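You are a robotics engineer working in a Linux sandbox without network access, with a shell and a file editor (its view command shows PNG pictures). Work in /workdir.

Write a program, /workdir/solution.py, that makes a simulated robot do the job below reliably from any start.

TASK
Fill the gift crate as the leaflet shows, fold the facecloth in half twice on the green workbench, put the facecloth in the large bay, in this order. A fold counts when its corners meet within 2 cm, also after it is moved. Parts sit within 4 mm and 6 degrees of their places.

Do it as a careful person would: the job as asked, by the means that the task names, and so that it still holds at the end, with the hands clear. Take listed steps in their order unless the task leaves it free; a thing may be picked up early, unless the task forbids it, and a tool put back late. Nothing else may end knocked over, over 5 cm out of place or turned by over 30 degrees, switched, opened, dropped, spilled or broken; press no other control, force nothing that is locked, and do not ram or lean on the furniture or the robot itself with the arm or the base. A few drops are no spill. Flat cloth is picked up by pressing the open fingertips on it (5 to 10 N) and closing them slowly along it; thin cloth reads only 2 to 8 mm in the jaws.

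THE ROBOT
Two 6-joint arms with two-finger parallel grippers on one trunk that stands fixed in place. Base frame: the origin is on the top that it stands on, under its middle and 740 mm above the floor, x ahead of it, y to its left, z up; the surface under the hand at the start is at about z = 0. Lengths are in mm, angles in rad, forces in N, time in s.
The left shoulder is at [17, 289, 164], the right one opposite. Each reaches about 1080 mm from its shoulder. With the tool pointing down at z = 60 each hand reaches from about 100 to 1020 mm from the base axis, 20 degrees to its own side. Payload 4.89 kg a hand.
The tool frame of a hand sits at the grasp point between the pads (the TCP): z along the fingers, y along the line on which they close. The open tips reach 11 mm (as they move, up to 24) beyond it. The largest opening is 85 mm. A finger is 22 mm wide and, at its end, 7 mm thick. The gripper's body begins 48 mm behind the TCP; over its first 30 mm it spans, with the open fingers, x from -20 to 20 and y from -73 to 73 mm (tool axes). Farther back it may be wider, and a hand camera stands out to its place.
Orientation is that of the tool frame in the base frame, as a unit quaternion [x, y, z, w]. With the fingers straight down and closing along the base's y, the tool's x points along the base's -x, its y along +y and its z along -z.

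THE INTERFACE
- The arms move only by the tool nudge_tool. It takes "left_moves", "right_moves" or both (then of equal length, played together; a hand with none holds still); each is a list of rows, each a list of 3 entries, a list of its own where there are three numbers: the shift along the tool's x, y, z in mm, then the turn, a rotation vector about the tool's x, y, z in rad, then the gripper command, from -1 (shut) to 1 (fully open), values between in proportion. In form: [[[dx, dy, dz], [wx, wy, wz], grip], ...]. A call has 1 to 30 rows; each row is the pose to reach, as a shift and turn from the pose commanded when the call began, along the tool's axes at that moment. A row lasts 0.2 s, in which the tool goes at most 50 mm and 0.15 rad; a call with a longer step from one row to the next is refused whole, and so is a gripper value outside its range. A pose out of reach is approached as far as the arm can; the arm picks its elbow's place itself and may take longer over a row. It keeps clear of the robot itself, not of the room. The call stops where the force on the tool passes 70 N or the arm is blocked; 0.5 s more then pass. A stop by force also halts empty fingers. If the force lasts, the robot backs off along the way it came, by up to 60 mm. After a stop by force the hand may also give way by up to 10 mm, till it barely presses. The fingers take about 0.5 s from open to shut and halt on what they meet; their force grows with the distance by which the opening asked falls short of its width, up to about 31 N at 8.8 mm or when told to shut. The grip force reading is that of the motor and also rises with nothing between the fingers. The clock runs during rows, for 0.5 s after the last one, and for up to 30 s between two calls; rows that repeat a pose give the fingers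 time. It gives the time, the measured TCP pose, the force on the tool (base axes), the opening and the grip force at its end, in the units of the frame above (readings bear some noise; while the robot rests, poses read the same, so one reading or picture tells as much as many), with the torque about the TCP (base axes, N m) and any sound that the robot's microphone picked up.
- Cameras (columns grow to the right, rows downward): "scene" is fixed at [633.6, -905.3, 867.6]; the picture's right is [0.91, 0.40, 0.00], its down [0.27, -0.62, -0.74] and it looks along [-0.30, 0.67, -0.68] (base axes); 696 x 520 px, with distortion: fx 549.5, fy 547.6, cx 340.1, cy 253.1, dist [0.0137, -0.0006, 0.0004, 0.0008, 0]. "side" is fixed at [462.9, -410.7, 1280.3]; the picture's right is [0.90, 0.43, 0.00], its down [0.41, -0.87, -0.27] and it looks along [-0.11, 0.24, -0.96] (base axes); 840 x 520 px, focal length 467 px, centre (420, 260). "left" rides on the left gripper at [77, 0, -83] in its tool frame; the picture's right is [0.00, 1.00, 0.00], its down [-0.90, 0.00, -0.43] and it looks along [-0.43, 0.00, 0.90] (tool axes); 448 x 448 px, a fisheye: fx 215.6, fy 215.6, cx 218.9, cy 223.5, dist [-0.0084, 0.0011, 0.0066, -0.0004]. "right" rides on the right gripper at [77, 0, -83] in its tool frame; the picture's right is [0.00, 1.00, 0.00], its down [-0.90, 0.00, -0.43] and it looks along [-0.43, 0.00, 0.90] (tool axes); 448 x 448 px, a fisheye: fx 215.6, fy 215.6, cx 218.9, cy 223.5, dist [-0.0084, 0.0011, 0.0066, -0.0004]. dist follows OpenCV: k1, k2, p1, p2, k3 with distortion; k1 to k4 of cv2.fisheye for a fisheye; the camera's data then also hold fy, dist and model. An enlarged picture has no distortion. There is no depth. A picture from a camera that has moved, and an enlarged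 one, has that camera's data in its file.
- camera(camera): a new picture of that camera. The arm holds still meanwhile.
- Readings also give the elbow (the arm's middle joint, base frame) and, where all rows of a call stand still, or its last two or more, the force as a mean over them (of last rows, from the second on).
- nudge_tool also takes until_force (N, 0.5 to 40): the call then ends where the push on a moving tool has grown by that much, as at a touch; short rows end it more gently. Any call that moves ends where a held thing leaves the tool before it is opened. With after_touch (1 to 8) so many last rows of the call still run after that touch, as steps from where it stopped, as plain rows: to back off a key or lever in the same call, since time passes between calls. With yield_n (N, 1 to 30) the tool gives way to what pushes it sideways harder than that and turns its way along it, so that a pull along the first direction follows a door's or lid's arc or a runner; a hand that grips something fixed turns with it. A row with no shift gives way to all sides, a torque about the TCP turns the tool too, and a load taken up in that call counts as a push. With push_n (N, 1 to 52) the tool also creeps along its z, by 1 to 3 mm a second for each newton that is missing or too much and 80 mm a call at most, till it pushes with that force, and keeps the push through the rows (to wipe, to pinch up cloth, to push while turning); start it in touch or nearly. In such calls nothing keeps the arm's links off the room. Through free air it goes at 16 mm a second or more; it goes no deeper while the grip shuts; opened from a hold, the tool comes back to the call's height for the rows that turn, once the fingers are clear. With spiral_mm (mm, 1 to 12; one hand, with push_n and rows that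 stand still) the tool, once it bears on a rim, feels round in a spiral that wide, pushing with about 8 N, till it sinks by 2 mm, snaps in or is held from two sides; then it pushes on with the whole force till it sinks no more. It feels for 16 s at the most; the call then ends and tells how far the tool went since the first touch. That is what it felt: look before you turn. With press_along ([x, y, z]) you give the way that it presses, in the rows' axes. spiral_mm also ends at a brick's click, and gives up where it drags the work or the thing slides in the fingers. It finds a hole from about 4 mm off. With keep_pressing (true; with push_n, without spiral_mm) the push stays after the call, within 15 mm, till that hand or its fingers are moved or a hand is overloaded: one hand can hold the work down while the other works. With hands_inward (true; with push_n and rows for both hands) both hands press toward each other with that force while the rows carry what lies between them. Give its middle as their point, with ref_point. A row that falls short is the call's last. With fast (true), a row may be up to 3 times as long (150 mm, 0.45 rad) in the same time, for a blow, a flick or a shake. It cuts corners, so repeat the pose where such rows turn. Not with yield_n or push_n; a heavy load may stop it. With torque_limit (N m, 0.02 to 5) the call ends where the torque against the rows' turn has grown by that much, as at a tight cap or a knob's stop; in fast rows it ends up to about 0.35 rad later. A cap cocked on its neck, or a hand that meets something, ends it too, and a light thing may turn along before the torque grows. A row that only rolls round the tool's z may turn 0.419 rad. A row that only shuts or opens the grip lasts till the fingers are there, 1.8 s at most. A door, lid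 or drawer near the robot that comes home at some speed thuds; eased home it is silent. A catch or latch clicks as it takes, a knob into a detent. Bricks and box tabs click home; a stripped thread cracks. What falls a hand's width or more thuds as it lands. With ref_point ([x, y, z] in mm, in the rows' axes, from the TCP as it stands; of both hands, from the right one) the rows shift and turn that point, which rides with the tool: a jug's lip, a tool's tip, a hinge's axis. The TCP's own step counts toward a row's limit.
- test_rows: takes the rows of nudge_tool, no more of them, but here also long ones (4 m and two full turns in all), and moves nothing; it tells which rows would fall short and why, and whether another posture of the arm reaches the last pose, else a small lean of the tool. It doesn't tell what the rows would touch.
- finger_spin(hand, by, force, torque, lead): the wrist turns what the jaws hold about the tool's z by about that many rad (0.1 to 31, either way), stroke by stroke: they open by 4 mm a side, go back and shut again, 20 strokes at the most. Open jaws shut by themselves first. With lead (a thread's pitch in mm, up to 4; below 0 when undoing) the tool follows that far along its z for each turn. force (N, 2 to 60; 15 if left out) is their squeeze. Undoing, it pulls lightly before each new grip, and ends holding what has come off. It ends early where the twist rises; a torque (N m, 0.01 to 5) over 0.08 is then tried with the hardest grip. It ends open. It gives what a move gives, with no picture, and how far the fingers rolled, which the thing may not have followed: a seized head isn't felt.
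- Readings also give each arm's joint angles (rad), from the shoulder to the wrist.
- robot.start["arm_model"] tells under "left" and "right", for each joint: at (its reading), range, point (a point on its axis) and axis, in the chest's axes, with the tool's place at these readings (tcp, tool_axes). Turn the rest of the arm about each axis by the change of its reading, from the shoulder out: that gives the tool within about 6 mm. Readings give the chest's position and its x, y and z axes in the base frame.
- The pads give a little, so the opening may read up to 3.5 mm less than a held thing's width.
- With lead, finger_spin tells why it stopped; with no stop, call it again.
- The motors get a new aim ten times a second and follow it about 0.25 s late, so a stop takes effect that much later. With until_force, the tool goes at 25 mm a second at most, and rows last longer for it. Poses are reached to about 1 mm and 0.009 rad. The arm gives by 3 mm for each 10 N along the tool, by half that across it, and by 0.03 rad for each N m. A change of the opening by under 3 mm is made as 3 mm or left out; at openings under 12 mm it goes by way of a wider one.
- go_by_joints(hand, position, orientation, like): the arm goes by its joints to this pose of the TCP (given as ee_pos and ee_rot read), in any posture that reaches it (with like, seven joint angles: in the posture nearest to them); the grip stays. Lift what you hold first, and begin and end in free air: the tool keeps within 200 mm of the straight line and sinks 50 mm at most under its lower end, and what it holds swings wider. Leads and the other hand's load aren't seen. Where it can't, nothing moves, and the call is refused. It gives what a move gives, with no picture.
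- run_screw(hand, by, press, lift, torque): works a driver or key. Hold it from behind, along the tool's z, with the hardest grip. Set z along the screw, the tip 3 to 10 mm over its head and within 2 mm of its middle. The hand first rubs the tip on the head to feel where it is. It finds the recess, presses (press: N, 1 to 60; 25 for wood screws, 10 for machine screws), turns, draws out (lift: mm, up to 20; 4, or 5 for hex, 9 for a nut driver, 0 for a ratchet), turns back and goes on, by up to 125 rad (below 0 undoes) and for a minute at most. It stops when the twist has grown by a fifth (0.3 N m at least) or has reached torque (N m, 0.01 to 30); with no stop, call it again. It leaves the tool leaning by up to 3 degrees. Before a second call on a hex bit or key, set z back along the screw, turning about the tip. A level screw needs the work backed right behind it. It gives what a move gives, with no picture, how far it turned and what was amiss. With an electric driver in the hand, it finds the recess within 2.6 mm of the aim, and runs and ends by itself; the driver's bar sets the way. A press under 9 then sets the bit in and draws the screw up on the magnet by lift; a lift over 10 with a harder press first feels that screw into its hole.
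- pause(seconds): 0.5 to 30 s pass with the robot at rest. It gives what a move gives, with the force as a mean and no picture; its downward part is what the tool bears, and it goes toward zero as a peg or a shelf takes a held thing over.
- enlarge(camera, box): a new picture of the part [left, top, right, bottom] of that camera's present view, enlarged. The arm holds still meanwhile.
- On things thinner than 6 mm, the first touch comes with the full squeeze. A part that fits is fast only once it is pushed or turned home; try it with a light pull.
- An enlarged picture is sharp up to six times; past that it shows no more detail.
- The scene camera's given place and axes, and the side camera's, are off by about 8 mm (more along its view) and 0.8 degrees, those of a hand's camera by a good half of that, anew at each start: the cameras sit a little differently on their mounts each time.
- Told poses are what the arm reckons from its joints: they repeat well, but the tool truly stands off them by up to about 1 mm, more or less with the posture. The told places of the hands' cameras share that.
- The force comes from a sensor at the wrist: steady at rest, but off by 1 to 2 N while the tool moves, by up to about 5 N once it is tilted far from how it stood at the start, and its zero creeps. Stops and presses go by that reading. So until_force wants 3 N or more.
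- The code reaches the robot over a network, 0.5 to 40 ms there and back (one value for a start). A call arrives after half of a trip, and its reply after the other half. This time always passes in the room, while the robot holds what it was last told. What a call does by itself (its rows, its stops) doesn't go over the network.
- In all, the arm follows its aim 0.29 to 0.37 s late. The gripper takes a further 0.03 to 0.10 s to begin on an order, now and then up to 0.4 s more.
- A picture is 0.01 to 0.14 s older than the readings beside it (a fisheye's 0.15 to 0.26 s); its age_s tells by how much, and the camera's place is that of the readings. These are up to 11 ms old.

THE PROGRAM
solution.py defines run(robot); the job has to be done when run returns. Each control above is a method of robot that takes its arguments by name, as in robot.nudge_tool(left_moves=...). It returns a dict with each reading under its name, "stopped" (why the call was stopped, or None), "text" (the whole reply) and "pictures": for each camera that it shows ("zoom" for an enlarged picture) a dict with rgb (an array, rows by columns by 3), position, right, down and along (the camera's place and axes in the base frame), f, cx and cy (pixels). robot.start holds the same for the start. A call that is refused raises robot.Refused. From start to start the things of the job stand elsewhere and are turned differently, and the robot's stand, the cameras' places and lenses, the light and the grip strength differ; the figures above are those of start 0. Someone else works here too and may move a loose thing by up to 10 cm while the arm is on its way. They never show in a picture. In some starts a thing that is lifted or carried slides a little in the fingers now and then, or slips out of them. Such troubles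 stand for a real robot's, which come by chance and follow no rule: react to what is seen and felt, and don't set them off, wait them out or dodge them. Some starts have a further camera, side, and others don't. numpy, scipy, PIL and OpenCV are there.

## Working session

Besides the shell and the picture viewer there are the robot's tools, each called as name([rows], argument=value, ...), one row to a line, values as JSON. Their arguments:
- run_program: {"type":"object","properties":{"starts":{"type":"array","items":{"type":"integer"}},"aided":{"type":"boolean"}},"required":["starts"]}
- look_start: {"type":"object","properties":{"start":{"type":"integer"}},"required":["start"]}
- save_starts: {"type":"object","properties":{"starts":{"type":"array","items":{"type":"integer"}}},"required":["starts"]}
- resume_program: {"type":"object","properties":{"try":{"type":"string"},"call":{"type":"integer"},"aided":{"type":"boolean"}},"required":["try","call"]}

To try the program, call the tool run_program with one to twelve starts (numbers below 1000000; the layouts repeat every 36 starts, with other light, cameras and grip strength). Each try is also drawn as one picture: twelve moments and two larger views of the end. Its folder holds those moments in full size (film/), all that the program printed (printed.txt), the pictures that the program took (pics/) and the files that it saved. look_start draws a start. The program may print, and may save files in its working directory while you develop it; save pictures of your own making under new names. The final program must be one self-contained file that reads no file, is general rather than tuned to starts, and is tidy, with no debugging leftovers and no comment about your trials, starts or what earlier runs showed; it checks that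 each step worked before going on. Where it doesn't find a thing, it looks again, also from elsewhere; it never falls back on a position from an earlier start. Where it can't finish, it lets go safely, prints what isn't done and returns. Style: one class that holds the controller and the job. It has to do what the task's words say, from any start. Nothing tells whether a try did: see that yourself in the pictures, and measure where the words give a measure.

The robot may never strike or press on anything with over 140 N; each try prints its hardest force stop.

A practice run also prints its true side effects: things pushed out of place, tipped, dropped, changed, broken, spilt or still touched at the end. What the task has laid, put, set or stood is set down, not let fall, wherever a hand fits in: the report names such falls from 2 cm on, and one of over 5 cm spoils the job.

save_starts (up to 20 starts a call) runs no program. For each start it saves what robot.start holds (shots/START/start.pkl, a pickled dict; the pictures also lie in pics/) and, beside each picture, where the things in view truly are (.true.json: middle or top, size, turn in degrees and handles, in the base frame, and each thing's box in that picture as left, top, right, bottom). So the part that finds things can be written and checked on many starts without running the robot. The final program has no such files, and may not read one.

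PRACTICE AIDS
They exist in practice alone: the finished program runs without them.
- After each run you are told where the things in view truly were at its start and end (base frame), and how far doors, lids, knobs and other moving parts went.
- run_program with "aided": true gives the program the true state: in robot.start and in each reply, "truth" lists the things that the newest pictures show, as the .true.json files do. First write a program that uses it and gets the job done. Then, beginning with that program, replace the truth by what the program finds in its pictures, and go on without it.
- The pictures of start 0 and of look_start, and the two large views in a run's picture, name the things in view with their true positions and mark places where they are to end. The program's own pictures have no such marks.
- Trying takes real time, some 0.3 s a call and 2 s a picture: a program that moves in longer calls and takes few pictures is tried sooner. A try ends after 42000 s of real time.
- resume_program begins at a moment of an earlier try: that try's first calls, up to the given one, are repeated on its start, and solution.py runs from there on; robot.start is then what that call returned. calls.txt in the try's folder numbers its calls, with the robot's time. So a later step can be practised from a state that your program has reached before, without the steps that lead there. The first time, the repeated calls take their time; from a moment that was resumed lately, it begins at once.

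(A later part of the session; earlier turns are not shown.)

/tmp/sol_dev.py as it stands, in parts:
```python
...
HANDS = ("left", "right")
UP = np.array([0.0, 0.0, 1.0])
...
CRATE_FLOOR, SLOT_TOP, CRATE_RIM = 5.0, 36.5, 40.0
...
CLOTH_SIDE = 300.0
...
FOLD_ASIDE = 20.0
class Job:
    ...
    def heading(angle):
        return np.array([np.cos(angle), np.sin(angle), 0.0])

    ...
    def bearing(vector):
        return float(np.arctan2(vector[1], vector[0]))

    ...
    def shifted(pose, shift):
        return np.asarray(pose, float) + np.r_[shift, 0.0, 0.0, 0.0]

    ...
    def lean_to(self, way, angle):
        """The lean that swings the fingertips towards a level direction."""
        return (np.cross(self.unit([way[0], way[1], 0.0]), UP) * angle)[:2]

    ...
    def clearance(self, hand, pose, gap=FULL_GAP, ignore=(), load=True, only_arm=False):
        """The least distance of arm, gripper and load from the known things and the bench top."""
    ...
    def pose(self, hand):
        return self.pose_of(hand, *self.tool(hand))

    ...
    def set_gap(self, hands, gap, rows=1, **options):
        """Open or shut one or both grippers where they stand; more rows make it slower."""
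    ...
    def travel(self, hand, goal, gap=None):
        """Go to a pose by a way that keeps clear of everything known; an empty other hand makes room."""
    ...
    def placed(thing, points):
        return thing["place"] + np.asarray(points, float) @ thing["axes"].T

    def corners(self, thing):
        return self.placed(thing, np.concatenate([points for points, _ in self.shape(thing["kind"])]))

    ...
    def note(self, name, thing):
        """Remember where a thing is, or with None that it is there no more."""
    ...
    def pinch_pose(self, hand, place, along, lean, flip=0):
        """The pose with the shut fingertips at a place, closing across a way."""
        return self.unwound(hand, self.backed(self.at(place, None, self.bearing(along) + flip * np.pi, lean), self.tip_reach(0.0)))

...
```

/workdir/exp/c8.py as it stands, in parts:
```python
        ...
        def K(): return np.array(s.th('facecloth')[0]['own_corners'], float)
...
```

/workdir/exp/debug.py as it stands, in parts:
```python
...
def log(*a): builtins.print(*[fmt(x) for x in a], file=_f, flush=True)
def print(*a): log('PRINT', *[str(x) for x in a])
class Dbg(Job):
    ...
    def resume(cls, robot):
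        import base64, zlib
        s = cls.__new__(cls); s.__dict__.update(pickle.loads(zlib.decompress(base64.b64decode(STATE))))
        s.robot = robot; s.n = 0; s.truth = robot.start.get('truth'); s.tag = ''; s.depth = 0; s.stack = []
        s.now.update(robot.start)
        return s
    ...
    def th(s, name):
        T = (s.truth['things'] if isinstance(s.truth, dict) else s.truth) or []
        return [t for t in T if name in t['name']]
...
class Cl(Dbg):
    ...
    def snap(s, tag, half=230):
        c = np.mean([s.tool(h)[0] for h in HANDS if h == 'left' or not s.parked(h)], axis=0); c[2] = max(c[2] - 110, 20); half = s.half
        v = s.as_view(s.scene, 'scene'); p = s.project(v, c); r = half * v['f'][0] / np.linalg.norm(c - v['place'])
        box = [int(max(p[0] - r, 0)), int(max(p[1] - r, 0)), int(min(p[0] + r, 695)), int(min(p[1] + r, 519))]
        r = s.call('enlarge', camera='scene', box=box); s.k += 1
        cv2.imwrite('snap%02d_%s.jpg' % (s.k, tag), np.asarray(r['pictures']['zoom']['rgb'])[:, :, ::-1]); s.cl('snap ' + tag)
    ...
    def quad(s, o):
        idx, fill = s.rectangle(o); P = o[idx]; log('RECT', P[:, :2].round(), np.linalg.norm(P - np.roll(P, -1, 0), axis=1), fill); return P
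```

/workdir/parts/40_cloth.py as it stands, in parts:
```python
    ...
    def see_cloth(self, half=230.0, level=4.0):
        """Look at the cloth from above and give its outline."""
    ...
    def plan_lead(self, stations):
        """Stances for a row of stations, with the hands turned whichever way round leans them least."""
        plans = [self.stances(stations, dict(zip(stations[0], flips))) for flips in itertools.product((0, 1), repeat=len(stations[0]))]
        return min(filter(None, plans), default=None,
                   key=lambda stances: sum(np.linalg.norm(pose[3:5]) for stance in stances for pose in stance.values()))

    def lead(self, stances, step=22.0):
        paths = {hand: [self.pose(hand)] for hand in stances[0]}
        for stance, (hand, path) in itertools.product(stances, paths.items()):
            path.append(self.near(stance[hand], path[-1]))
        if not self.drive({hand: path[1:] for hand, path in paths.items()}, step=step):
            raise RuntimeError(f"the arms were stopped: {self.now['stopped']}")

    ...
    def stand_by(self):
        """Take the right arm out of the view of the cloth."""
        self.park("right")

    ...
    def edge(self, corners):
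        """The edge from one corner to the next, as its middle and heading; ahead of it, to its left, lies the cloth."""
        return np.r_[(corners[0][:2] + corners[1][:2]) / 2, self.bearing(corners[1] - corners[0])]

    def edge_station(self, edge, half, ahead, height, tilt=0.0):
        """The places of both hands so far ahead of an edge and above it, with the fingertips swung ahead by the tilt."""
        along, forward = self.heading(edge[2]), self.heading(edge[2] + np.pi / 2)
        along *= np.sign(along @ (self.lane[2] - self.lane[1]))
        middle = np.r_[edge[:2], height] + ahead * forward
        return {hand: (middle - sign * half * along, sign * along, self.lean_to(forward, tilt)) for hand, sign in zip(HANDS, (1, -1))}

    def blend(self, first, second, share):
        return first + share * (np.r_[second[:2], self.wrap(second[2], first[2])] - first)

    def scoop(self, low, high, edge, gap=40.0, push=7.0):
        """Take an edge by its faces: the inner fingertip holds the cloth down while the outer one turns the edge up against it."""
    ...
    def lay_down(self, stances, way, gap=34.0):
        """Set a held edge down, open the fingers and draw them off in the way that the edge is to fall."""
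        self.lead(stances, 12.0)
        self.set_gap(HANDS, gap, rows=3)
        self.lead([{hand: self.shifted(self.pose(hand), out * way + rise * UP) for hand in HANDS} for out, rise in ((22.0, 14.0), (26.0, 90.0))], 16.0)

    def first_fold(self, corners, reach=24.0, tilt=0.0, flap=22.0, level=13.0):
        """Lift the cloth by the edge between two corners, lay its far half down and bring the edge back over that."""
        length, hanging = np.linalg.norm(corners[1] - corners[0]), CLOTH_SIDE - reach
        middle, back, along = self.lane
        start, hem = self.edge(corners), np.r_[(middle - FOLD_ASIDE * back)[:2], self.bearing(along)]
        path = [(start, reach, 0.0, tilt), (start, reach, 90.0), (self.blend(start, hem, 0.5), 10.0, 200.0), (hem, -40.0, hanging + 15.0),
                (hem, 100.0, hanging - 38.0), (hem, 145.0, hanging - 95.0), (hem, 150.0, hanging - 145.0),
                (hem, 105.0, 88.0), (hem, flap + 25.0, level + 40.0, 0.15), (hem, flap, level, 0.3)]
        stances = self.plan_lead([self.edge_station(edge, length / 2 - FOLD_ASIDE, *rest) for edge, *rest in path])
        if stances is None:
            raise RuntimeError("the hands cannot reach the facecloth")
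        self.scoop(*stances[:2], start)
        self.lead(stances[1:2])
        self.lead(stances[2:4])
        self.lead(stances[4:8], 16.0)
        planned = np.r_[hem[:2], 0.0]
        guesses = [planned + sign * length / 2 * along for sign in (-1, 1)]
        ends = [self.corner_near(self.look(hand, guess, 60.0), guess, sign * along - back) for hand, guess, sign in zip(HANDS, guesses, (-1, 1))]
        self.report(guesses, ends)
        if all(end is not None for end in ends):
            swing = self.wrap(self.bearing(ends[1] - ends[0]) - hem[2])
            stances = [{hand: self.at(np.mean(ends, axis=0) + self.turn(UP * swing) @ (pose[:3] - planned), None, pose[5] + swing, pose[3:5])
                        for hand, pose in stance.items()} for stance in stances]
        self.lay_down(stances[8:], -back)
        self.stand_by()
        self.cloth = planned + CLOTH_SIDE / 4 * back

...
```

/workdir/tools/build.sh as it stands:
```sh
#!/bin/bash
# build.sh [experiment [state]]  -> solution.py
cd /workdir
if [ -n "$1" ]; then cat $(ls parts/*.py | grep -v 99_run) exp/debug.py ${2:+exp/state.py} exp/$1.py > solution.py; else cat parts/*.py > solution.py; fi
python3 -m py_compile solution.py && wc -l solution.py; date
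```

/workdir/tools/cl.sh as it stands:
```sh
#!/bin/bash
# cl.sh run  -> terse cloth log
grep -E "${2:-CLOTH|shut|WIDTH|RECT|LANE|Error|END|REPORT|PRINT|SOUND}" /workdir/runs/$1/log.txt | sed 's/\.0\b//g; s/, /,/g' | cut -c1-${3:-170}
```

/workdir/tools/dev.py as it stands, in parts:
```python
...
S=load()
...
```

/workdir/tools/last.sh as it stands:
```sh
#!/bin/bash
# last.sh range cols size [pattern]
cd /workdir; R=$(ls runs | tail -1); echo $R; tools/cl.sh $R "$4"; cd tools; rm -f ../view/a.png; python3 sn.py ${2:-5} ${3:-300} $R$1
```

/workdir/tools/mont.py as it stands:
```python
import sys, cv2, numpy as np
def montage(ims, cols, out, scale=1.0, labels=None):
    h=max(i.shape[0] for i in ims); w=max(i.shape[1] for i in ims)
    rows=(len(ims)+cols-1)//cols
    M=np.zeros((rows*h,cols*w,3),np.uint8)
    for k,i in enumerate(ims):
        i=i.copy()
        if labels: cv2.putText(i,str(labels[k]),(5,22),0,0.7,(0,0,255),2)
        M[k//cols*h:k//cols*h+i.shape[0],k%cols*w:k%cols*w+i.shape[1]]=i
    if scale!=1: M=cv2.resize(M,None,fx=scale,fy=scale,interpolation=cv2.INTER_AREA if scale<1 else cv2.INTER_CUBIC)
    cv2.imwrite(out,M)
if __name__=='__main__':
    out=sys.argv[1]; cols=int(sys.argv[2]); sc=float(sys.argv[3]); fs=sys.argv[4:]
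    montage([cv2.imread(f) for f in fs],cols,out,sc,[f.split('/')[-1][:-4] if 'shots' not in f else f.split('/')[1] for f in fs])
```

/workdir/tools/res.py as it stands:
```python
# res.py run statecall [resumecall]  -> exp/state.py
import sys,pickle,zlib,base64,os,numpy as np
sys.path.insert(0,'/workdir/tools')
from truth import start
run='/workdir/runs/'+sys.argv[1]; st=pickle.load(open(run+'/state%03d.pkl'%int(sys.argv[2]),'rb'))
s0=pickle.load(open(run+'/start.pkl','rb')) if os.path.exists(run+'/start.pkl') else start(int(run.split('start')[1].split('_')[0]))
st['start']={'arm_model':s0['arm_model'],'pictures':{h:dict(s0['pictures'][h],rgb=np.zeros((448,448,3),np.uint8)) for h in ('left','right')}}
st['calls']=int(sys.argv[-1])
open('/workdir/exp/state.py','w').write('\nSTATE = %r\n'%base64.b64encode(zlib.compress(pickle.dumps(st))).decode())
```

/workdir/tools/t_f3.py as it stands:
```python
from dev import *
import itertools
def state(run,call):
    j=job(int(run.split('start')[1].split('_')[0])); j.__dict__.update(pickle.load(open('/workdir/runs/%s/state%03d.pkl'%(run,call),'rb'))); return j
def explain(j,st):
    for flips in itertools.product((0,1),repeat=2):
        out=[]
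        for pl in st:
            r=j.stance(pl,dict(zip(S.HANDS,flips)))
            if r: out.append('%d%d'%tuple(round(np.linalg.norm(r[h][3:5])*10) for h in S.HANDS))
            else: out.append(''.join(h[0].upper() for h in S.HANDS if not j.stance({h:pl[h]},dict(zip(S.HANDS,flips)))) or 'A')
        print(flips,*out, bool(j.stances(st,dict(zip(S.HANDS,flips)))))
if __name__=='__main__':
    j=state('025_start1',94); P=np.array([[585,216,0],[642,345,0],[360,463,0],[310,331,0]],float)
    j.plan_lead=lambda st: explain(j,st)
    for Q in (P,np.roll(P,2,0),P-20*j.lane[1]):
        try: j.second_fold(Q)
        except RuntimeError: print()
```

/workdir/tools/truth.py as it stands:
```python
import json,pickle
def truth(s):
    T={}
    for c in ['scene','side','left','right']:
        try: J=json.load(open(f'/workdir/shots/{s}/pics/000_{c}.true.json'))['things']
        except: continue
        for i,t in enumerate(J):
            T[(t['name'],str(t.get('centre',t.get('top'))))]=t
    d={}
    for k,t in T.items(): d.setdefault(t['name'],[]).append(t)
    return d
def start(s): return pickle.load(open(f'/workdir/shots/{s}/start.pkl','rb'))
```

resume_program(try="025_start1", call=94, aided=true)

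```text
start 1: the program ran to its end; ended at 293 s after 40 calls; force stops 0; side effects: none; picture: runs/027_start1/film.png
truly, at the start (base frame, mm): pine gift crate middle [558.0, 6.0, 20.0], turned 95.0 degrees; long divider middle [550.0, -183.0, 26.0], turned 180.0 degrees; short divider middle [649.0, -240.0, 26.0], turned 90.0 degrees; short divider middle [583.0, -240.0, 26.0], turned 90.0 degrees; short divider middle [517.0, -240.0, 26.0], turned 90.0 degrees; short divider middle [451.0, -240.0, 26.0], turned 90.0 degrees; pink serum bottle middle [649.0, -472.0, 42.0], turned 16.0 degrees; teal toner flask middle [743.0, -223.0, 48.0], turned -59.0 degrees; orange sun lotion bottle middle [569.0, -469.0, 20.0], turned 175.0 degrees; purple night cream jar middle [413.0, -454.0, 28.0], turned -86.0 degrees; blue cleanser bottle middle [600.0, -310.0, 47.0], turned -180.0 degrees; facecloth middle [524.0, 361.0, 23.0], its own corners [[501.0, 292.0, 3.0], [581.0, 358.0, 3.0], [535.0, 511.0, 3.0], [458.0, 282.0, 3.0]], 30% lying open; green workbench top [350.0, 80.0, 0.0], turned 90.0 degrees; large bay top [585.0, 8.0, 5.0], turned 95.0 degrees; board of gift parts middle [550.0, -280.0, 8.0], turned 90.0 degrees; gift set leaflet middle [236.0, -42.0, 133.0], turned 76.0 degrees
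truly, at the end (base frame, mm): pine gift crate middle [558.0, 6.0, 20.0], turned 95.0 degrees; long divider middle [550.0, -183.0, 26.0], turned 180.0 degrees; short divider middle [649.0, -240.0, 26.0], turned 90.0 degrees; short divider middle [583.0, -240.0, 26.0], turned 90.0 degrees; short divider middle [517.0, -240.0, 26.0], turned 90.0 degrees; short divider middle [451.0, -240.0, 26.0], turned 90.0 degrees; pink serum bottle middle [649.0, -472.0, 42.0], turned 16.0 degrees; teal toner flask middle [743.0, -223.0, 48.0], turned -59.0 degrees; orange sun lotion bottle middle [569.0, -469.0, 20.0], turned 175.0 degrees; purple night cream jar middle [413.0, -454.0, 28.0], turned -86.0 degrees; blue cleanser bottle middle [600.0, -310.0, 47.0], turned -180.0 degrees; facecloth middle [474.0, 333.0, 7.0], its own corners [[580.0, 215.0, 8.0], [577.0, 214.0, 3.0], [317.0, 315.0, 8.0], [321.0, 320.0, 18.0]], 50% lying open; green workbench top [350.0, 80.0, 0.0], turned 90.0 degrees; large bay top [585.0, 8.0, 5.0], turned 95.0 degrees; board of gift parts middle [550.0, -280.0, 8.0], turned 90.0 degrees; gift set leaflet middle [252.0, -47.0, 133.0], turned 80.0 degrees
```

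```bash
cd /workdir; tools/last.sh :1:17 4 300 "VAR|Error|END"
```

```text
027_start1
VAR 28 0.12 7 before [[-20,-28,3],[-21,-27,12]]
VAR   held z 5.2 gap 4.8 [[-17,1,7],[-8,-1,25]]
VAR   after [[-21,-24,3],[-22,-31,8]]
VAR 40 0.12 7 before [[-20,-40,6],[-19,-29,10]]
VAR   held z 5.2 gap 6 [[-19,-13,14],[-8,0,18]]
VAR   after [[-28,-29,8],[-22,-27,18]]
VAR 40 0.2 7 before [[-20,-40,3],[-22,-47,8]]
VAR   held z 3.7 gap 7.2 [[-15,1,7],[-20,-1,13]]
VAR   after [[-25,-42,3],[-23,-44,8]]
VAR 34 0.3 7 before [[-20,-34,8],[-14,-32,18]]
    raise RuntimeError(f"no clear way for the {hand} arm")
RuntimeError: no clear way for the left arm
END 134 293.2
```

View /workdir/view/a.png

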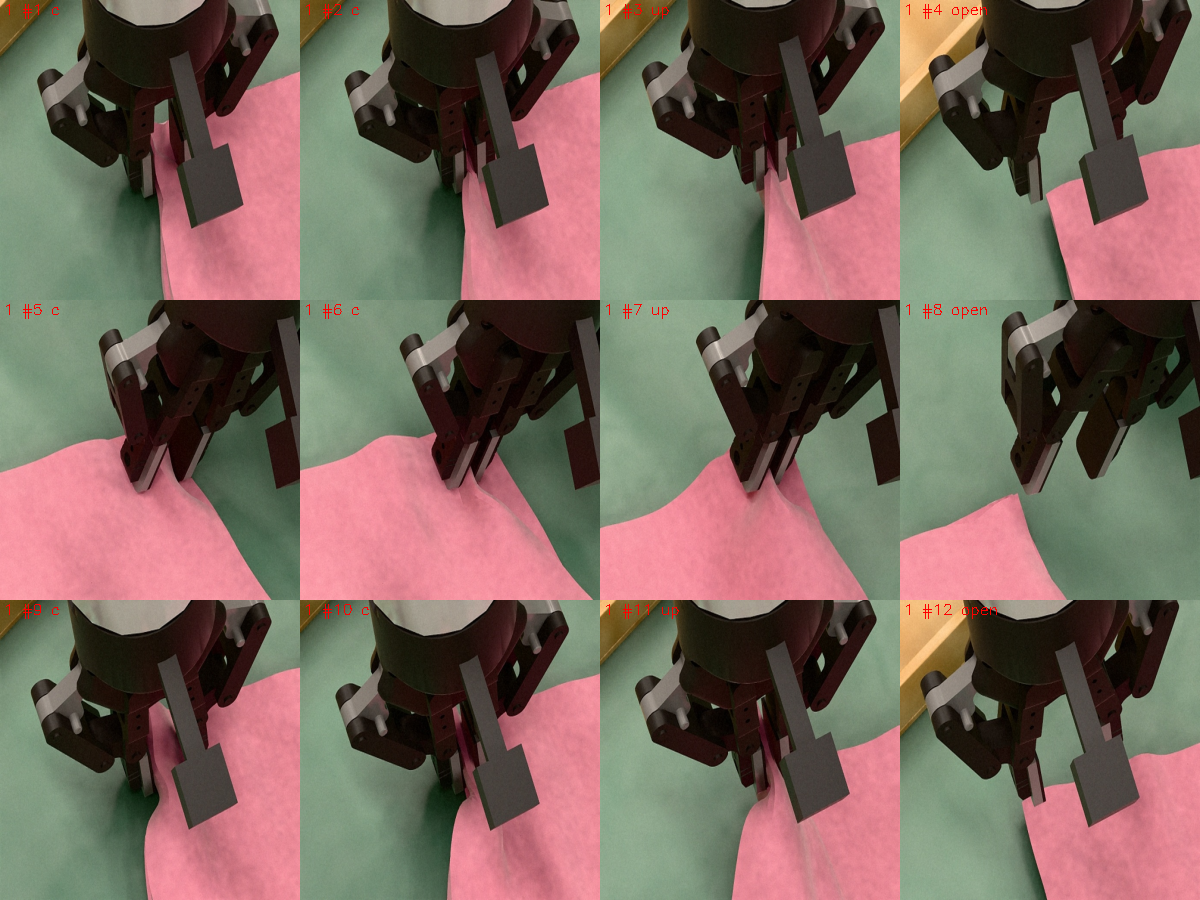

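```bash
cd /workdir
cat >> parts/40_cloth.py <<'E'

    def put_away(self, corners, reach=38.0, tilt=0.15):
        """Lift the folded cloth by the crease between its first two corners and draw it down into the large bay."""
        crate, start = self.things["crate"], self.edge(corners)
        end = np.r_[self.placed(crate, [112.0, 0.0, 0.0])[:2], self.bearing(crate["axes"][:, 1])]
        half, hanging = np.linalg.norm(corners[1] - corners[0]) / 2 - FOLD_ASIDE - 2.0, CLOTH_SIDE / 2 - reach + 15.0
        path = [(start, reach, 0.0, tilt), (start, reach, 80.0, tilt), (start, reach + 10.0, 70.0, tilt), (start, reach + 40.0, hanging + 70.0),
                (end, 110.0, hanging + 70.0), (end, 150.0, hanging + 30.0, 0.2), (end, 150.0, hanging + 8.0, 0.3), (end, 85.0, hanging - 22.0, 0.3),
                (end, reach + 12.0, 60.0, 0.3), (end, reach, CRATE_FLOOR + 22.0, 0.3)]
        stances = self.plan_lead([self.edge_station(edge, half, *rest) for edge, *rest in path])
        if stances is None:
            raise RuntimeError("the hands cannot reach the facecloth")
        self.scoop(*stances[:2], start, 56.0)
        self.lead(stances[2:3], 16.0)
        self.lead(stances[3:7], 16.0)
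        self.lead(stances[7:8], 12.0)
        self.lead(stances[8:], 12.0)
        self.set_gap(HANDS, 44.0, rows=3)
        self.lead([{hand: self.shifted(self.pose(hand), out * crate["axes"][:, 0] + rise * UP) for hand in HANDS} for out, rise in ((6.0, 20.0), (26.0, 40.0), (30.0, 130.0))], 16.0)
        self.stand_by()
        self.cloth = self.placed(crate, [35.0, 0.0, 0.0])
E
cat > tools/t_f5.py <<'E'
from t_f3 import *
j=state('026_start1',115); P=np.array([[447,276,0],[493,418,0],[351,465,0],[297,336,0]],float)
j.seated=list(S.STEPS); j.note('crate',j.things['crate'])
j.plan_lead=lambda st: explain(j,st)
try: j.put_away(P)
except RuntimeError: print()
E
cd tools; python3 t_f5.py; cd ..
cat > exp/c7.py <<'E'

def run(robot):
    s = Cl.resume(robot); s.snaps = True
    try:
        P = s.quad(s.see_cloth(130, 15)); s.half = 120
        k = np.argmax([(P[i] + P[(i + 1) % 4]) @ s.lane[2] for i in range(4)]); P = np.roll(P, -k, 0)
        s.put_away(P)
        P = s.quad(s.see_cloth(130, 20))
    except Exception: log(traceback.format_exc())
    log('END', s.calls, s.now['time_s'])
E
python3 tools/res.py 026_start1 115; tools/build.sh c7 state
```

```text
(0, 0) 22 02 02 22 02 11 22 22 22 LR False
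(0, 1) 33 33 33 33 33 33 33 34 34 LR False
(1, 0) 33 33 33 33 33 33 33 42 34 LR False
(1, 1) 56 56 56 46 56 55 45 74 74 LR False

1889 solution.py
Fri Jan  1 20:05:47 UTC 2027
```

```bash
cd /workdir && sed -i 's/(end, reach, CRATE_FLOOR + 22.0, 0.3)/(end, reach, CRATE_FLOOR + 23.0, 0.15)/; s/\[112.0, 0.0, 0.0\]/[110.0, 0.0, 0.0]/' parts/40_cloth.py && cd tools && python3 t_f5.py | head -2; cd ..; tools/build.sh c7 state
```

```text
(0, 0) 22 02 02 22 02 11 22 22 22 R False
(0, 1) 33 33 33 33 33 33 33 34 34 R False
1889 solution.py
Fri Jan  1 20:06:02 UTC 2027
```

```bash
cd /workdir/tools && cat > t_f4.py <<'E'
from t_f3 import *
j=state('026_start1',115); P=np.array([[447,276,0],[493,418,0],[351,465,0],[297,336,0]],float)
j.seated=list(S.STEPS); j.note('crate',j.things['crate'])
def why(st):
    for k in (9,):
        place,along,tilt=st[k]['right']; print(k,place,tilt)
        for a in (-.15,0,.15,.3):
            pose=j.pinch_pose('right',place,along,j.lean_to(along,a)+tilt,0)
            print('   ',a,{str(n)[:9]:round(j.clearance('right',pose,50,ignore=[m for m in j.obstacles if m!=n])) for n in ('leaflet','crate')})
j.plan_lead=why
try: j.put_away(P)
except RuntimeError: pass
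E
python3 t_f4.py
```

```text
9 [634.42 -41.75  28.  ] [-0.01  0.15]
    -0.15 {'leaflet': -7, 'crate': 10}
    0 {'leaflet': -6, 'crate': 12}
    0.15 {'leaflet': -6, 'crate': 10}
    0.3 {'leaflet': -8, 'crate': 7}
```

```bash
cd /workdir && python3 - <<'E'
p='parts/40_cloth.py'; s=open(p).read()
a=s.index("    def edge_station("); b=s.index("    def blend(")
s=s[:a]+'''    def edge_station(self, offsets, edge, ahead, height, tilt=0.0):
        """The places of hands at these offsets along an edge, so far ahead of it and above it, with the fingertips swung ahead by the tilt."""
        along, forward = self.heading(edge[2]), self.heading(edge[2] + np.pi / 2)
        middle = np.r_[edge[:2], height] + ahead * forward
        return {hand: (middle + offset * along, -np.copysign(1.0, offset) * along, self.lean_to(forward, tilt)) for hand, offset in offsets.items()}

    def plan_path(self, offsets, path):
        stances = self.plan_lead([self.edge_station(offsets, *station) for station in path])
        if stances is None:
            raise RuntimeError("the hands cannot reach the facecloth")
        return stances

'''+s[b:]
s=s.replace('''        stances = self.plan_lead([self.edge_station(edge, length / 2 - FOLD_ASIDE, *rest) for edge, *rest in path])
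        if stances is None:
            raise RuntimeError("the hands cannot reach the facecloth")
''','''        stances = self.plan_path({"left": FOLD_ASIDE - length / 2, "right": length / 2 - FOLD_ASIDE}, path)
''')
s=s.replace('''        stances = self.plan_lead([self.edge_station(edge, half, *rest) for edge, *rest in path])
        if stances is None:
            raise RuntimeError("the hands cannot reach the facecloth")
        self.scoop(*stances[:2], start)
''','''        stances = self.plan_path({"left": half, "right": -half}, path)
        self.scoop(*stances[:2], start)
''')
s=s.replace('''        self.set_gap(HANDS, gap, rows=3)
        self.lead([{hand: self.shifted(self.pose(hand), out * way + rise * UP) for hand in HANDS} for out, rise in ((22.0, 14.0), (26.0, 90.0))], 16.0)''','''        self.set_gap(list(stances[0]), gap, rows=3)
        self.lead([{hand: self.shifted(self.pose(hand), out * way + rise * UP) for hand in stances[0]} for out, rise in ((22.0, 14.0), (26.0, 90.0))], 16.0)''')
a=s.index("    def put_away(")
s=s[:a]+'''    def put_away(self, corners, reach=38.0, tilt=0.15):
        """Lift the folded cloth by the crease between its first two corners and draw it down into the large bay."""
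        crate, start = self.things["crate"], self.edge(corners)
        end = np.r_[self.placed(crate, [27.0, 95.0, 0.0])[:2], self.bearing(-crate["axes"][:, 0])]
        hanging = CLOTH_SIDE / 2 - reach + 15.0
        path = [(start, reach, 0.0, tilt), (start, reach, 80.0, tilt), (start, reach + 10.0, 70.0, tilt), (start, reach + 40.0, hanging + 70.0),
                (self.blend(start, end, 0.5), 110.0, hanging + 90.0), (end, 180.0, hanging + 70.0), (end, 180.0, hanging + 8.0, 0.3), (end, 100.0, hanging - 24.0, 0.5),
                (end, reach + 20.0, 60.0, 0.5), (end, reach, CRATE_FLOOR + 23.0, 0.4)]
        stances = self.plan_path({"left": 0.0}, path)
        self.scoop(*stances[:2], start, 56.0)
        self.lead(stances[2:3], 16.0)
        self.lead(stances[3:7], 16.0)
        self.lead(stances[7:8], 12.0)
        self.lead(stances[8:9], 12.0)
        self.lay_down(stances[9:], crate["axes"][:, 1] * 0.5, 44.0)
        self.cloth = self.placed(crate, [27.0, 20.0, 0.0])
'''
open(p,'w').write(s)
p='tools/t_f3.py'; s=open(p).read()
s=s.replace("for h in S.HANDS))","for h in r)[:2] if len(r)>1 else str(round(np.linalg.norm(r['left'][3:5])*10)))").replace("out.append('%d%d'%tuple(round(np.linalg.norm(r[h][3:5])*10) for h in r)[:2] if len(r)>1 else str(round(np.linalg.norm(r['left'][3:5])*10)))","out.append(''.join(str(round(np.linalg.norm(r[h][3:5])*10)) for h in r))").replace("for h in S.HANDS if not","for h in pl if not")
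open(p,'w').write(s)
E
cd tools; python3 t_f5.py; cd ..; tools/build.sh c7 state
```

```text
(0, 0) 2 0 0 0 0 0 3 5 5 4 True
(0, 1) 2 0 0 0 0 0 3 5 5 4 True
(1, 0) 2 0 0 0 0 0 3 5 5 4 False
(1, 1) 2 0 0 0 0 0 3 5 5 4 False

1886 solution.py
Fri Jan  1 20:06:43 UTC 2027
```

resume_program(try="026_start1", call=115, aided=true)

```text
start 1: the program ran to its end; ended at 327 s after 22 calls; force stops 0; side effects: none; picture: runs/028_start1/film.png
truly, at the start (base frame, mm): pine gift crate middle [558.0, 6.0, 20.0], turned 95.0 degrees; long divider middle [550.0, -183.0, 26.0], turned 180.0 degrees; short divider middle [649.0, -240.0, 26.0], turned 90.0 degrees; short divider middle [583.0, -240.0, 26.0], turned 90.0 degrees; short divider middle [517.0, -240.0, 26.0], turned 90.0 degrees; short divider middle [451.0, -240.0, 26.0], turned 90.0 degrees; pink serum bottle middle [649.0, -472.0, 42.0], turned 16.0 degrees; teal toner flask middle [743.0, -223.0, 48.0], turned -59.0 degrees; orange sun lotion bottle middle [569.0, -469.0, 20.0], turned 175.0 degrees; purple night cream jar middle [413.0, -454.0, 28.0], turned -86.0 degrees; blue cleanser bottle middle [600.0, -310.0, 47.0], turned -180.0 degrees; facecloth middle [524.0, 361.0, 23.0], its own corners [[501.0, 292.0, 3.0], [581.0, 358.0, 3.0], [535.0, 511.0, 3.0], [458.0, 282.0, 3.0]], 30% lying open; green workbench top [350.0, 80.0, 0.0], turned 90.0 degrees; large bay top [585.0, 8.0, 5.0], turned 95.0 degrees; board of gift parts middle [550.0, -280.0, 8.0], turned 90.0 degrees; gift set leaflet middle [236.0, -42.0, 133.0], turned 76.0 degrees
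truly, at the end (base frame, mm): pine gift crate middle [558.0, 6.0, 20.0], turned 95.0 degrees; long divider middle [550.0, -183.0, 26.0], turned 180.0 degrees; short divider middle [649.0, -240.0, 26.0], turned 90.0 degrees; short divider middle [583.0, -240.0, 26.0], turned 90.0 degrees; short divider middle [517.0, -240.0, 26.0], turned 90.0 degrees; short divider middle [451.0, -240.0, 26.0], turned 90.0 degrees; pink serum bottle middle [649.0, -472.0, 42.0], turned 16.0 degrees; teal toner flask middle [743.0, -223.0, 48.0], turned -59.0 degrees; orange sun lotion bottle middle [569.0, -469.0, 20.0], turned 175.0 degrees; purple night cream jar middle [413.0, -454.0, 28.0], turned -86.0 degrees; blue cleanser bottle middle [600.0, -310.0, 47.0], turned -180.0 degrees; facecloth middle [588.0, 17.0, 19.0], its own corners [[659.0, -62.0, 18.0], [659.0, -32.0, 31.0], [668.0, -38.0, 9.0], [665.0, -47.0, 12.0]], 27% lying open; green workbench top [350.0, 80.0, 0.0], turned 90.0 degrees; large bay top [585.0, 8.0, 5.0], turned 95.0 degrees; board of gift parts middle [550.0, -280.0, 8.0], turned 90.0 degrees
```

```bash
cd /workdir; tools/last.sh :1:16 4 380 "CLOTH|shut|RECT|Error|END|REPORT|lead"
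```

```text
028_start1
CLOTH see v1 call 117 t 287.6 [[296,335,12],[328,326,23],[309,328,4],[317,322,9]] 0.28 41
RECT [[351,465],[297,338],[445,280],[489,418]] [137.27,159.32,145.26,145.79] 0.94
  lead 119 [460.6,350,42.8,0.05,0.14,-1.88] [-0.2,0.4,0.5] 56.4
  lead 122 [419.6,363.3,91,0.02,0,-1.88] [-0.3,0.7,-0.7] 7.9
CLOTH snap lead v1 call 123 t 298.7 [[300,330,11],[330,321,22],[315,322,4],[321,317,9]] 0.21 94
  lead 125 [591.4,-69.1,158.3,-0.29,-0.03,0.08] [-0.2,1.1,-0.8] 7.9
CLOTH snap lead v1 call 126 t 309.7 [[661,-95,8],[663,-92,38],[668,-62,8],[665,-68,13]] 0.11 160
  lead 127 [585,13,123.6,-0.5,-0.04,0.08] [-0.3,0.8,-1.7] 7.9
CLOTH snap lead v1 call 128 t 312 [[663,-77,12],[662,-54,28],[670,-51,8],[668,-59,10]] 0.19 124
  lead 129 [582.3,55.4,81.2,-0.5,-0.04,0.08] [0.1,0.8,-0.8] 7.9
CLOTH snap lead v1 call 130 t 314 [[662,-69,17],[661,-40,31],[670,-45,9],[667,-54,12]] 0.24 81
  lead 131 [580.2,73.5,49.9,-0.4,-0.03,0.08] [0.2,0.5,-0.7] 7.9
CLOTH snap lead v1 call 132 t 315.4 [[659,-61,18],[658,-32,31],[668,-38,9],[665,-47,12]] 0.25 62
CLOTH snap open v1 call 134 t 321.9 [[659,-62,18],[659,-32,31],[668,-38,9],[665,-47,12]] 0.27 58
  lead 135 [579,86.3,139.7,-0.4,-0.03,0.08] [-0.1,1.6,-1.2] 43.9
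CLOTH see v2 call 137 t 327.1 [[659,-62,18],[659,-32,31],[668,-38,9],[665,-47,12]] 0.27 59
RECT [[531,-64],[657,-58],[649,103],[509,77]] [126.11,161.62,143.03,142.51] 0.9
END 137 327.1
```

View /workdir/view/a.png

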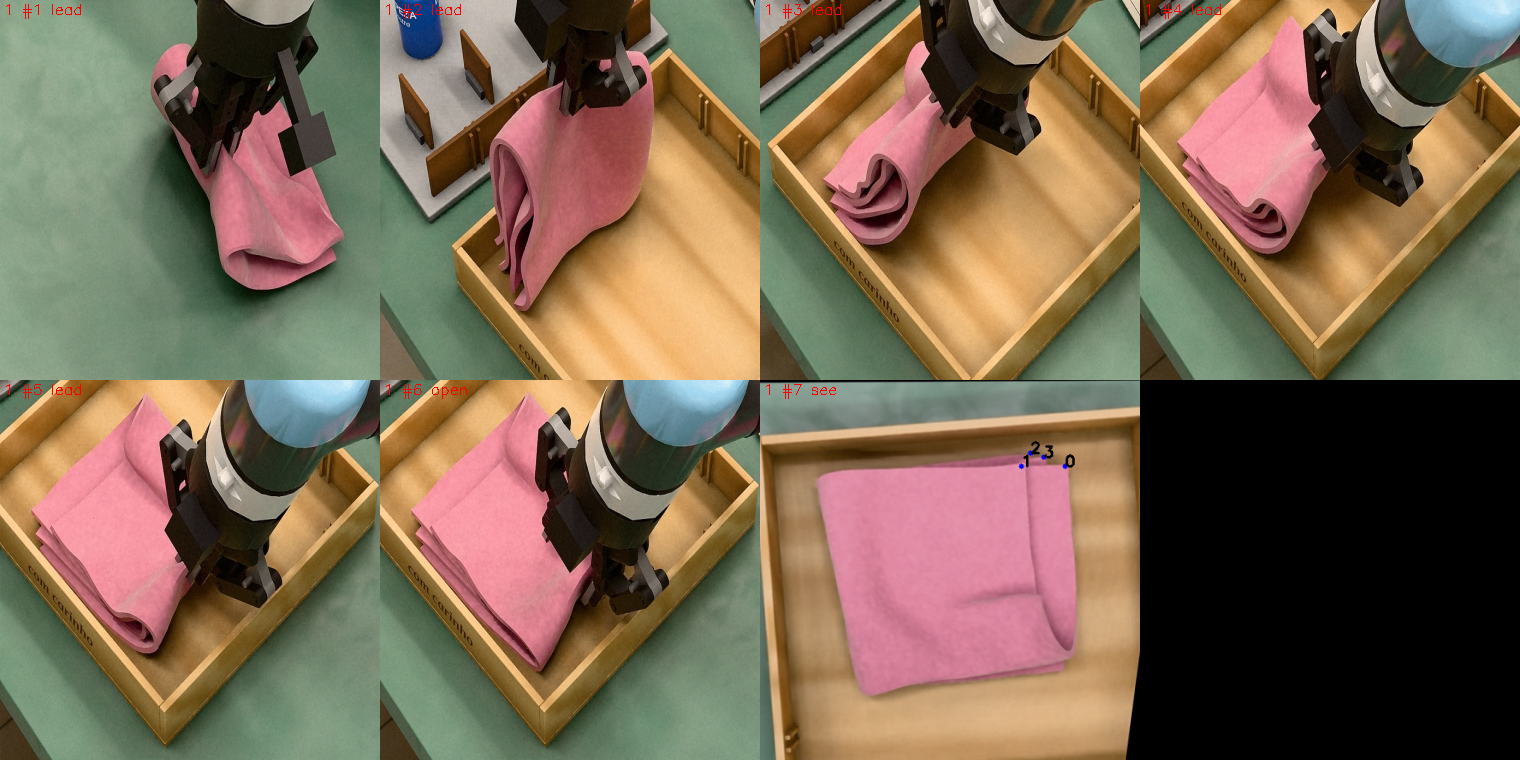

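```bash
cd /workdir
cd tools && python3 - <<'E'
from dev import *
for s in range(36):
    t=truth(s)['facecloth'][0]; K=np.array(t['own_corners']); c=np.array(t['centre'])
    d=[np.linalg.norm(K[i]-K[j]) for i,j in ((0,1),(1,2),(2,3),(3,0),(0,2),(1,3))]
    print(s,c[:2].astype(int),np.round(d).astype(int),K[:,2].astype(int),t['lies_open'],round(np.degrees(np.arctan2(*(K[2]-c)[1::-1]))),end=' | ' if s%2==0 else '\n')
E
```

```text
0 [432 234] [107 156 238  44 218 147] [3 3 3 4] 0.29 60 | 1 [524 361] [104 160 242  44 222 145] [3 3 3 3] 0.3 86
2 [513 338] [103 162 235  25 225 125] [6 3 3 3] 0.29 83 | 3 [523 285] [101 165 231  24 229 119] [3 3 3 3] 0.29 102
4 [524 447] [100 159 229  15 225 112] [3 3 3 3] 0.29 95 | 5 [534 371] [103 153 228  12 224 113] [3 3 3 3] 0.28 88
6 [480 242] [107 146 219  11 217 115] [3 3 3 3] 0.27 87 | 7 [551 316] [100 155 221  21 213 119] [3 3 3 3] 0.29 84
8 [465 332] [104 155 232  17 224 120] [3 3 3 3] 0.3 79 | 9 [430 373] [104 156 241  65 217 162] [3 3 3 3] 0.32 61
10 [581 328] [103 158 231  66 219 155] [3 3 3 3] 0.31 66 | 11 [451 310] [105 158 228  13 224 116] [3 3 3 3] 0.28 90
12 [453 342] [ 99 155 230  30 216 127] [3 3 3 3] 0.28 68 | 13 [558 339] [ 98 159 244  58 220 151] [3 3 3 4] 0.3 78
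14 [395 276] [100 162 231  17 226 114] [3 3 3 3] 0.29 79 | 15 [507 291] [107 155 238  41 220 144] [3 3 3 4] 0.29 62
16 [577 327] [ 98 155 222  18 220 111] [3 3 3 3] 0.28 56 | 17 [530 206] [109 163 237  27 230 132] [3 3 3 3] 0.3 97
18 [562 362] [107 159 243  48 219 152] [3 3 3 5] 0.3 64 | 19 [465 292] [ 97 157 225  14 221 108] [3 3 3 3] 0.31 77
20 [453 341] [ 98 162 238  17 226 115] [3 3 3 3] 0.28 81 | 21 [412 285] [103 163 236  23 226 124] [6 3 3 3] 0.29 84
22 [436 255] [103 158 230  12 222 115] [5 3 3 3] 0.28 72 | 23 [470 445] [ 99 159 223  10 222 106] [3 3 3 3] 0.29 55
24 [454 352] [104 166 240  25 233 125] [3 3 3 3] 0.3 96 | 25 [423 347] [102 163 235  23 222 124] [7 3 3 3] 0.3 78
26 [504 291] [ 97 162 239  22 225 119] [4 3 3 3] 0.3 79 | 27 [498 372] [103 150 224  27 207 129] [3 3 3 3] 0.29 98
28 [447 305] [100 160 231  15 223 115] [3 3 3 3] 0.29 79 | 29 [565 250] [102 150 228  18 223 115] [3 3 3 3] 0.29 91
30 [449 218] [ 97 166 236  28 223 123] [3 3 3 3] 0.3 72 | 31 [502 409] [105 155 239  35 221 138] [3 3 3 5] 0.29 83
32 [448 390] [106 152 246  56 221 156] [4 3 3 4] 0.31 68 | 33 [531 223] [ 99 159 230  16 221 115] [3 3 3 3] 0.29 79
34 [533 369] [103 149 220   8 222 105] [3 3 3 3] 0.29 90 | 35 [577 358] [106 159 243  56 222 156] [3 3 3 5] 0.31 61
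```

```bash
cd /workdir && ls runs | grep -E "^01[4-7]"; cd tools; python3 sn.py 6 260 $(ls ../runs | grep -E "^015" | head -5 | sed 's/$/:0:6/'); cat ../exp/c2.py
```

```text
014_start0
014_start32
014_start34
014_start7
015_start0
015_start1
015_start17
015_start4
015_start9
016_start9
017_start1

def run(robot):
    s = Cl(robot); s.scene = dict(robot.start['pictures']['scene'], rgb=np.zeros((1, 1, 3))); s.snaps = True
    try:
        s.prepare(); s.park('right'); s.runweight = 300.0 if abs(s.things['crate']['place'][1] - 4) < 8 else 35.0
        for it in range(4):
            o = s.see_cloth(); idx, fill = s.rectangle(o); P = o[idx]; L = np.linalg.norm(P - np.roll(P, 1, 0), axis=1); log('RECT', L, fill)
            if fill > 0.9 and abs(L - 300).max() < 20: break
            log('WIDTH', s.spread(o))
        else: return
        def pairs(o):
            idx, fill = s.rectangle(o); P = o[idx]; L = np.linalg.norm(P - np.roll(P, -1, 0), axis=1); log('RECT', L, fill)
            T = [{'angle': 1.57, 'point': P[i], 'sides': {1: s.unit(P[(i + 1) % 4] - P[i]), -1: s.unit(P[i - 1] - P[i])}} for i in range(4)]
            return [(T[i], T[(i + 1) % 4], L[i]) for i in range(4)]
        E = sorted(pairs(o), key=lambda e: (e[0]['point'] + e[1]['point'])[0])
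        s.fold(o, [e[:2] for e in E], 300.0)
        o = s.see_cloth()
        E = sorted([e for e in pairs(o) if e[2] < 220], key=lambda e: (e[0]['point'] + e[1]['point'])[1])
        s.fold(o, [e[:2] for e in E], 300.0)
        o = s.see_cloth(170.0); pairs(o)
    except Exception: log(traceback.format_exc())
    log('END', s.calls, s.now['time_s'])
```

View /workdir/view/a.png

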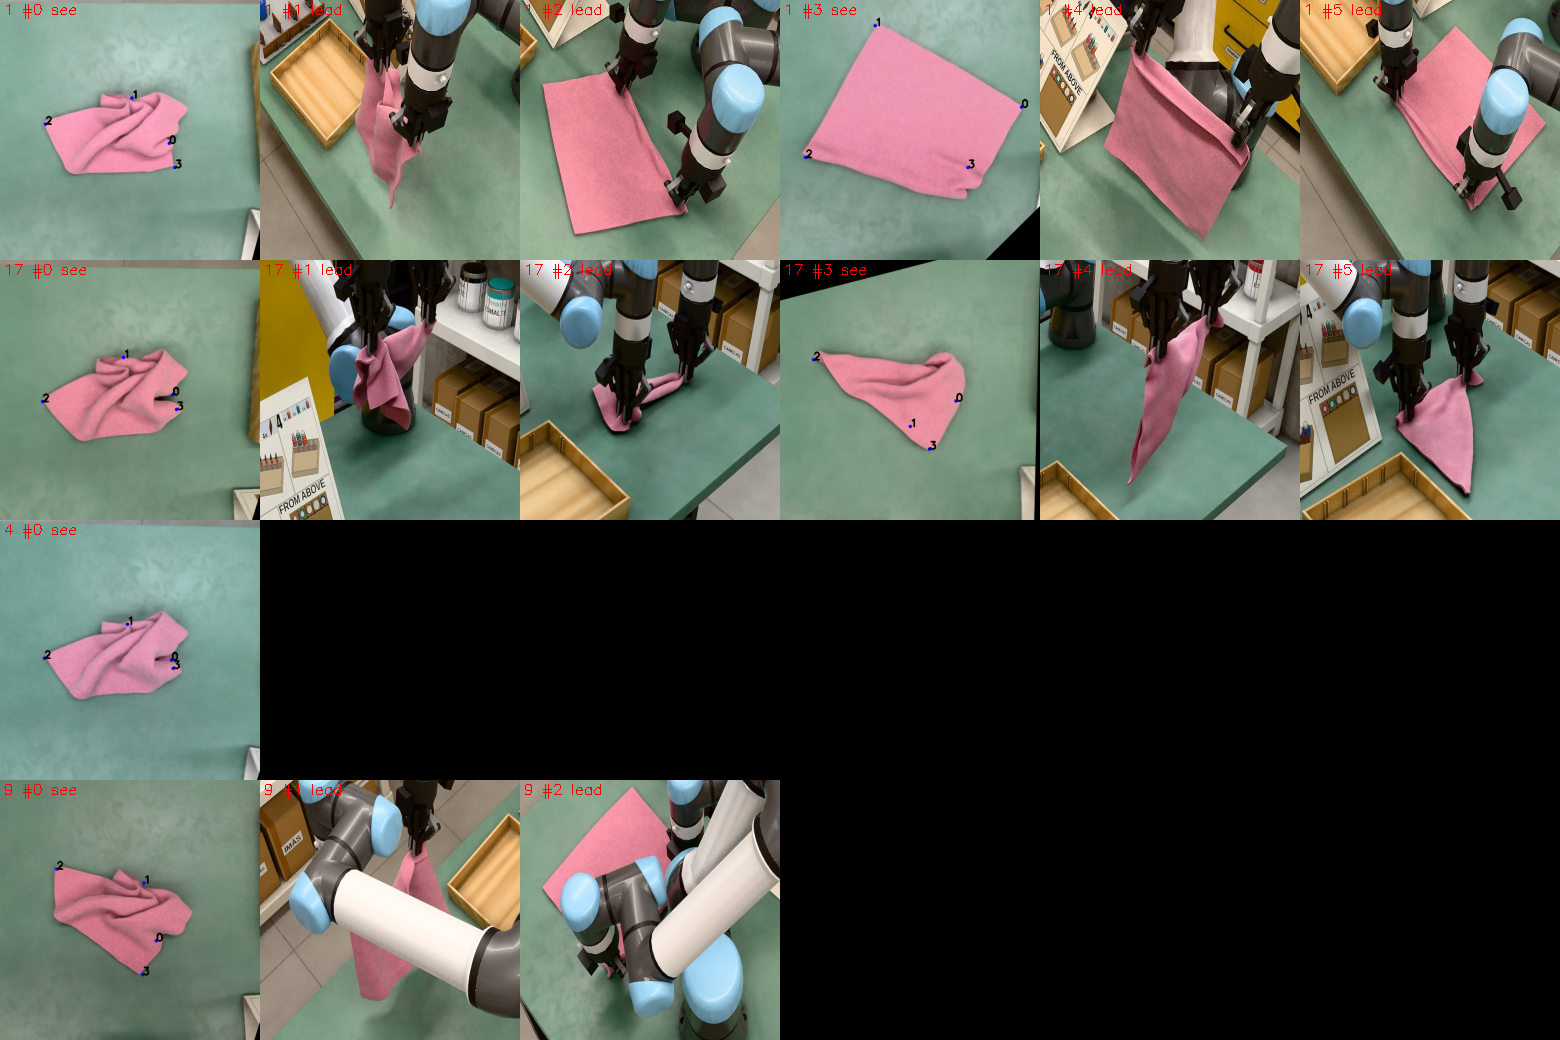

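```bash
cd /workdir && cat > exp/c9.py <<'E'

def run(robot):
    s = Cl.resume(robot); s.snaps = False; s.half = 110
    try:
        crate = s.things['crate']
        def K(): return np.array(s.th('facecloth')[0]['own_corners'], float)
        def rel(): return str(((K() - crate['place']) @ crate['axes']).round().astype(int).tolist())
        s.snap('0'); log('VAR', rel()); k = (K() - crate['place']) @ crate['axes']
        for beyond in (0, 8, 16):
            line = k[2, 1] + beyond
            def at(y, z): return s.pinch_pose('left', s.placed(crate, [k[0, 0] - 38, y, z]), crate['axes'][:, 1], (0, 0), 0)
            a = s.shifted(at(k[0, 1] - 25, 90), UP * 0); s.travel('left', a, gap=30.0)
            s.lead([{'left': at(k[0, 1] - 20, 8)}], 20); s.lead([{'left': at(line - 11, 8)}], 6); s.snap('in'); log('VAR in ', beyond, rel())
            s.lead([{'left': at(line - 25, 8)}, {'left': at(line - 30, 90)}], 12); s.snap('out'); log('VAR out', beyond, rel())
        s.see_cloth(130, 20)
    except Exception: log(traceback.format_exc())
    log('END', s.calls, s.now['time_s'])
E
python3 tools/res.py 028_start1 137; tools/build.sh c9 state
```

```text
1893 solution.py
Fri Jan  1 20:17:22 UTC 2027
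```

resume_program(try="028_start1", call=137, aided=true)

```text
start 1: the program ran to its end; ended at 357 s after 21 calls; force stops 0; side effects: none; picture: runs/029_start1/film.png
truly, at the start (base frame, mm): pine gift crate middle [558.0, 6.0, 20.0], turned 95.0 degrees; long divider middle [550.0, -183.0, 26.0], turned 180.0 degrees; short divider middle [649.0, -240.0, 26.0], turned 90.0 degrees; short divider middle [583.0, -240.0, 26.0], turned 90.0 degrees; short divider middle [517.0, -240.0, 26.0], turned 90.0 degrees; short divider middle [451.0, -240.0, 26.0], turned 90.0 degrees; pink serum bottle middle [649.0, -472.0, 42.0], turned 16.0 degrees; teal toner flask middle [743.0, -223.0, 48.0], turned -59.0 degrees; orange sun lotion bottle middle [569.0, -469.0, 20.0], turned 175.0 degrees; purple night cream jar middle [413.0, -454.0, 28.0], turned -86.0 degrees; blue cleanser bottle middle [600.0, -310.0, 47.0], turned -180.0 degrees; facecloth middle [524.0, 361.0, 23.0], its own corners [[501.0, 292.0, 3.0], [581.0, 358.0, 3.0], [535.0, 511.0, 3.0], [458.0, 282.0, 3.0]], 30% lying open; green workbench top [350.0, 80.0, 0.0], turned 90.0 degrees; large bay top [585.0, 8.0, 5.0], turned 95.0 degrees; board of gift parts middle [550.0, -280.0, 8.0], turned 90.0 degrees; gift set leaflet middle [236.0, -42.0, 133.0], turned 76.0 degrees
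truly, at the end (base frame, mm): pine gift crate middle [558.0, 6.0, 20.0], turned 95.0 degrees; long divider middle [550.0, -183.0, 26.0], turned 180.0 degrees; short divider middle [649.0, -240.0, 26.0], turned 90.0 degrees; short divider middle [583.0, -240.0, 26.0], turned 90.0 degrees; short divider middle [517.0, -240.0, 26.0], turned 90.0 degrees; short divider middle [451.0, -240.0, 26.0], turned 90.0 degrees; pink serum bottle middle [649.0, -472.0, 42.0], turned 16.0 degrees; teal toner flask middle [743.0, -223.0, 48.0], turned -59.0 degrees; orange sun lotion bottle middle [569.0, -469.0, 20.0], turned 175.0 degrees; purple night cream jar middle [413.0, -454.0, 28.0], turned -86.0 degrees; blue cleanser bottle middle [600.0, -310.0, 47.0], turned -180.0 degrees; facecloth middle [583.0, 35.0, 18.0], its own corners [[660.0, -35.0, 17.0], [660.0, -5.0, 32.0], [667.0, -13.0, 8.0], [664.0, -21.0, 12.0]], 27% lying open; green workbench top [350.0, 80.0, 0.0], turned 90.0 degrees; large bay top [585.0, 8.0, 5.0], turned 95.0 degrees; board of gift parts middle [550.0, -280.0, 8.0], turned 90.0 degrees
```

```bash
cd /workdir; tools/last.sh :1:16 4 300 "VAR|Error|END"
```

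```text
029_start1
VAR [[95,-75,18],[97,-45,31],[106,-52,9],[102,-60,12]]
VAR in  0 [[94,-53,18],[95,-29,43],[105,-40,9],[101,-47,12]]
VAR out 0 [[95,-65,17],[97,-36,32],[105,-43,9],[102,-50,12]]
VAR in  8 [[94,-45,16],[97,-19,44],[105,-32,9],[102,-39,12]]
VAR out 8 [[96,-57,17],[99,-28,32],[106,-35,8],[102,-43,12]]
VAR in  16 [[95,-36,17],[99,-10,44],[106,-24,9],[102,-31,12]]
VAR out 16 [[98,-48,17],[100,-18,32],[107,-27,8],[103,-34,12]]
END 158 356.7
```

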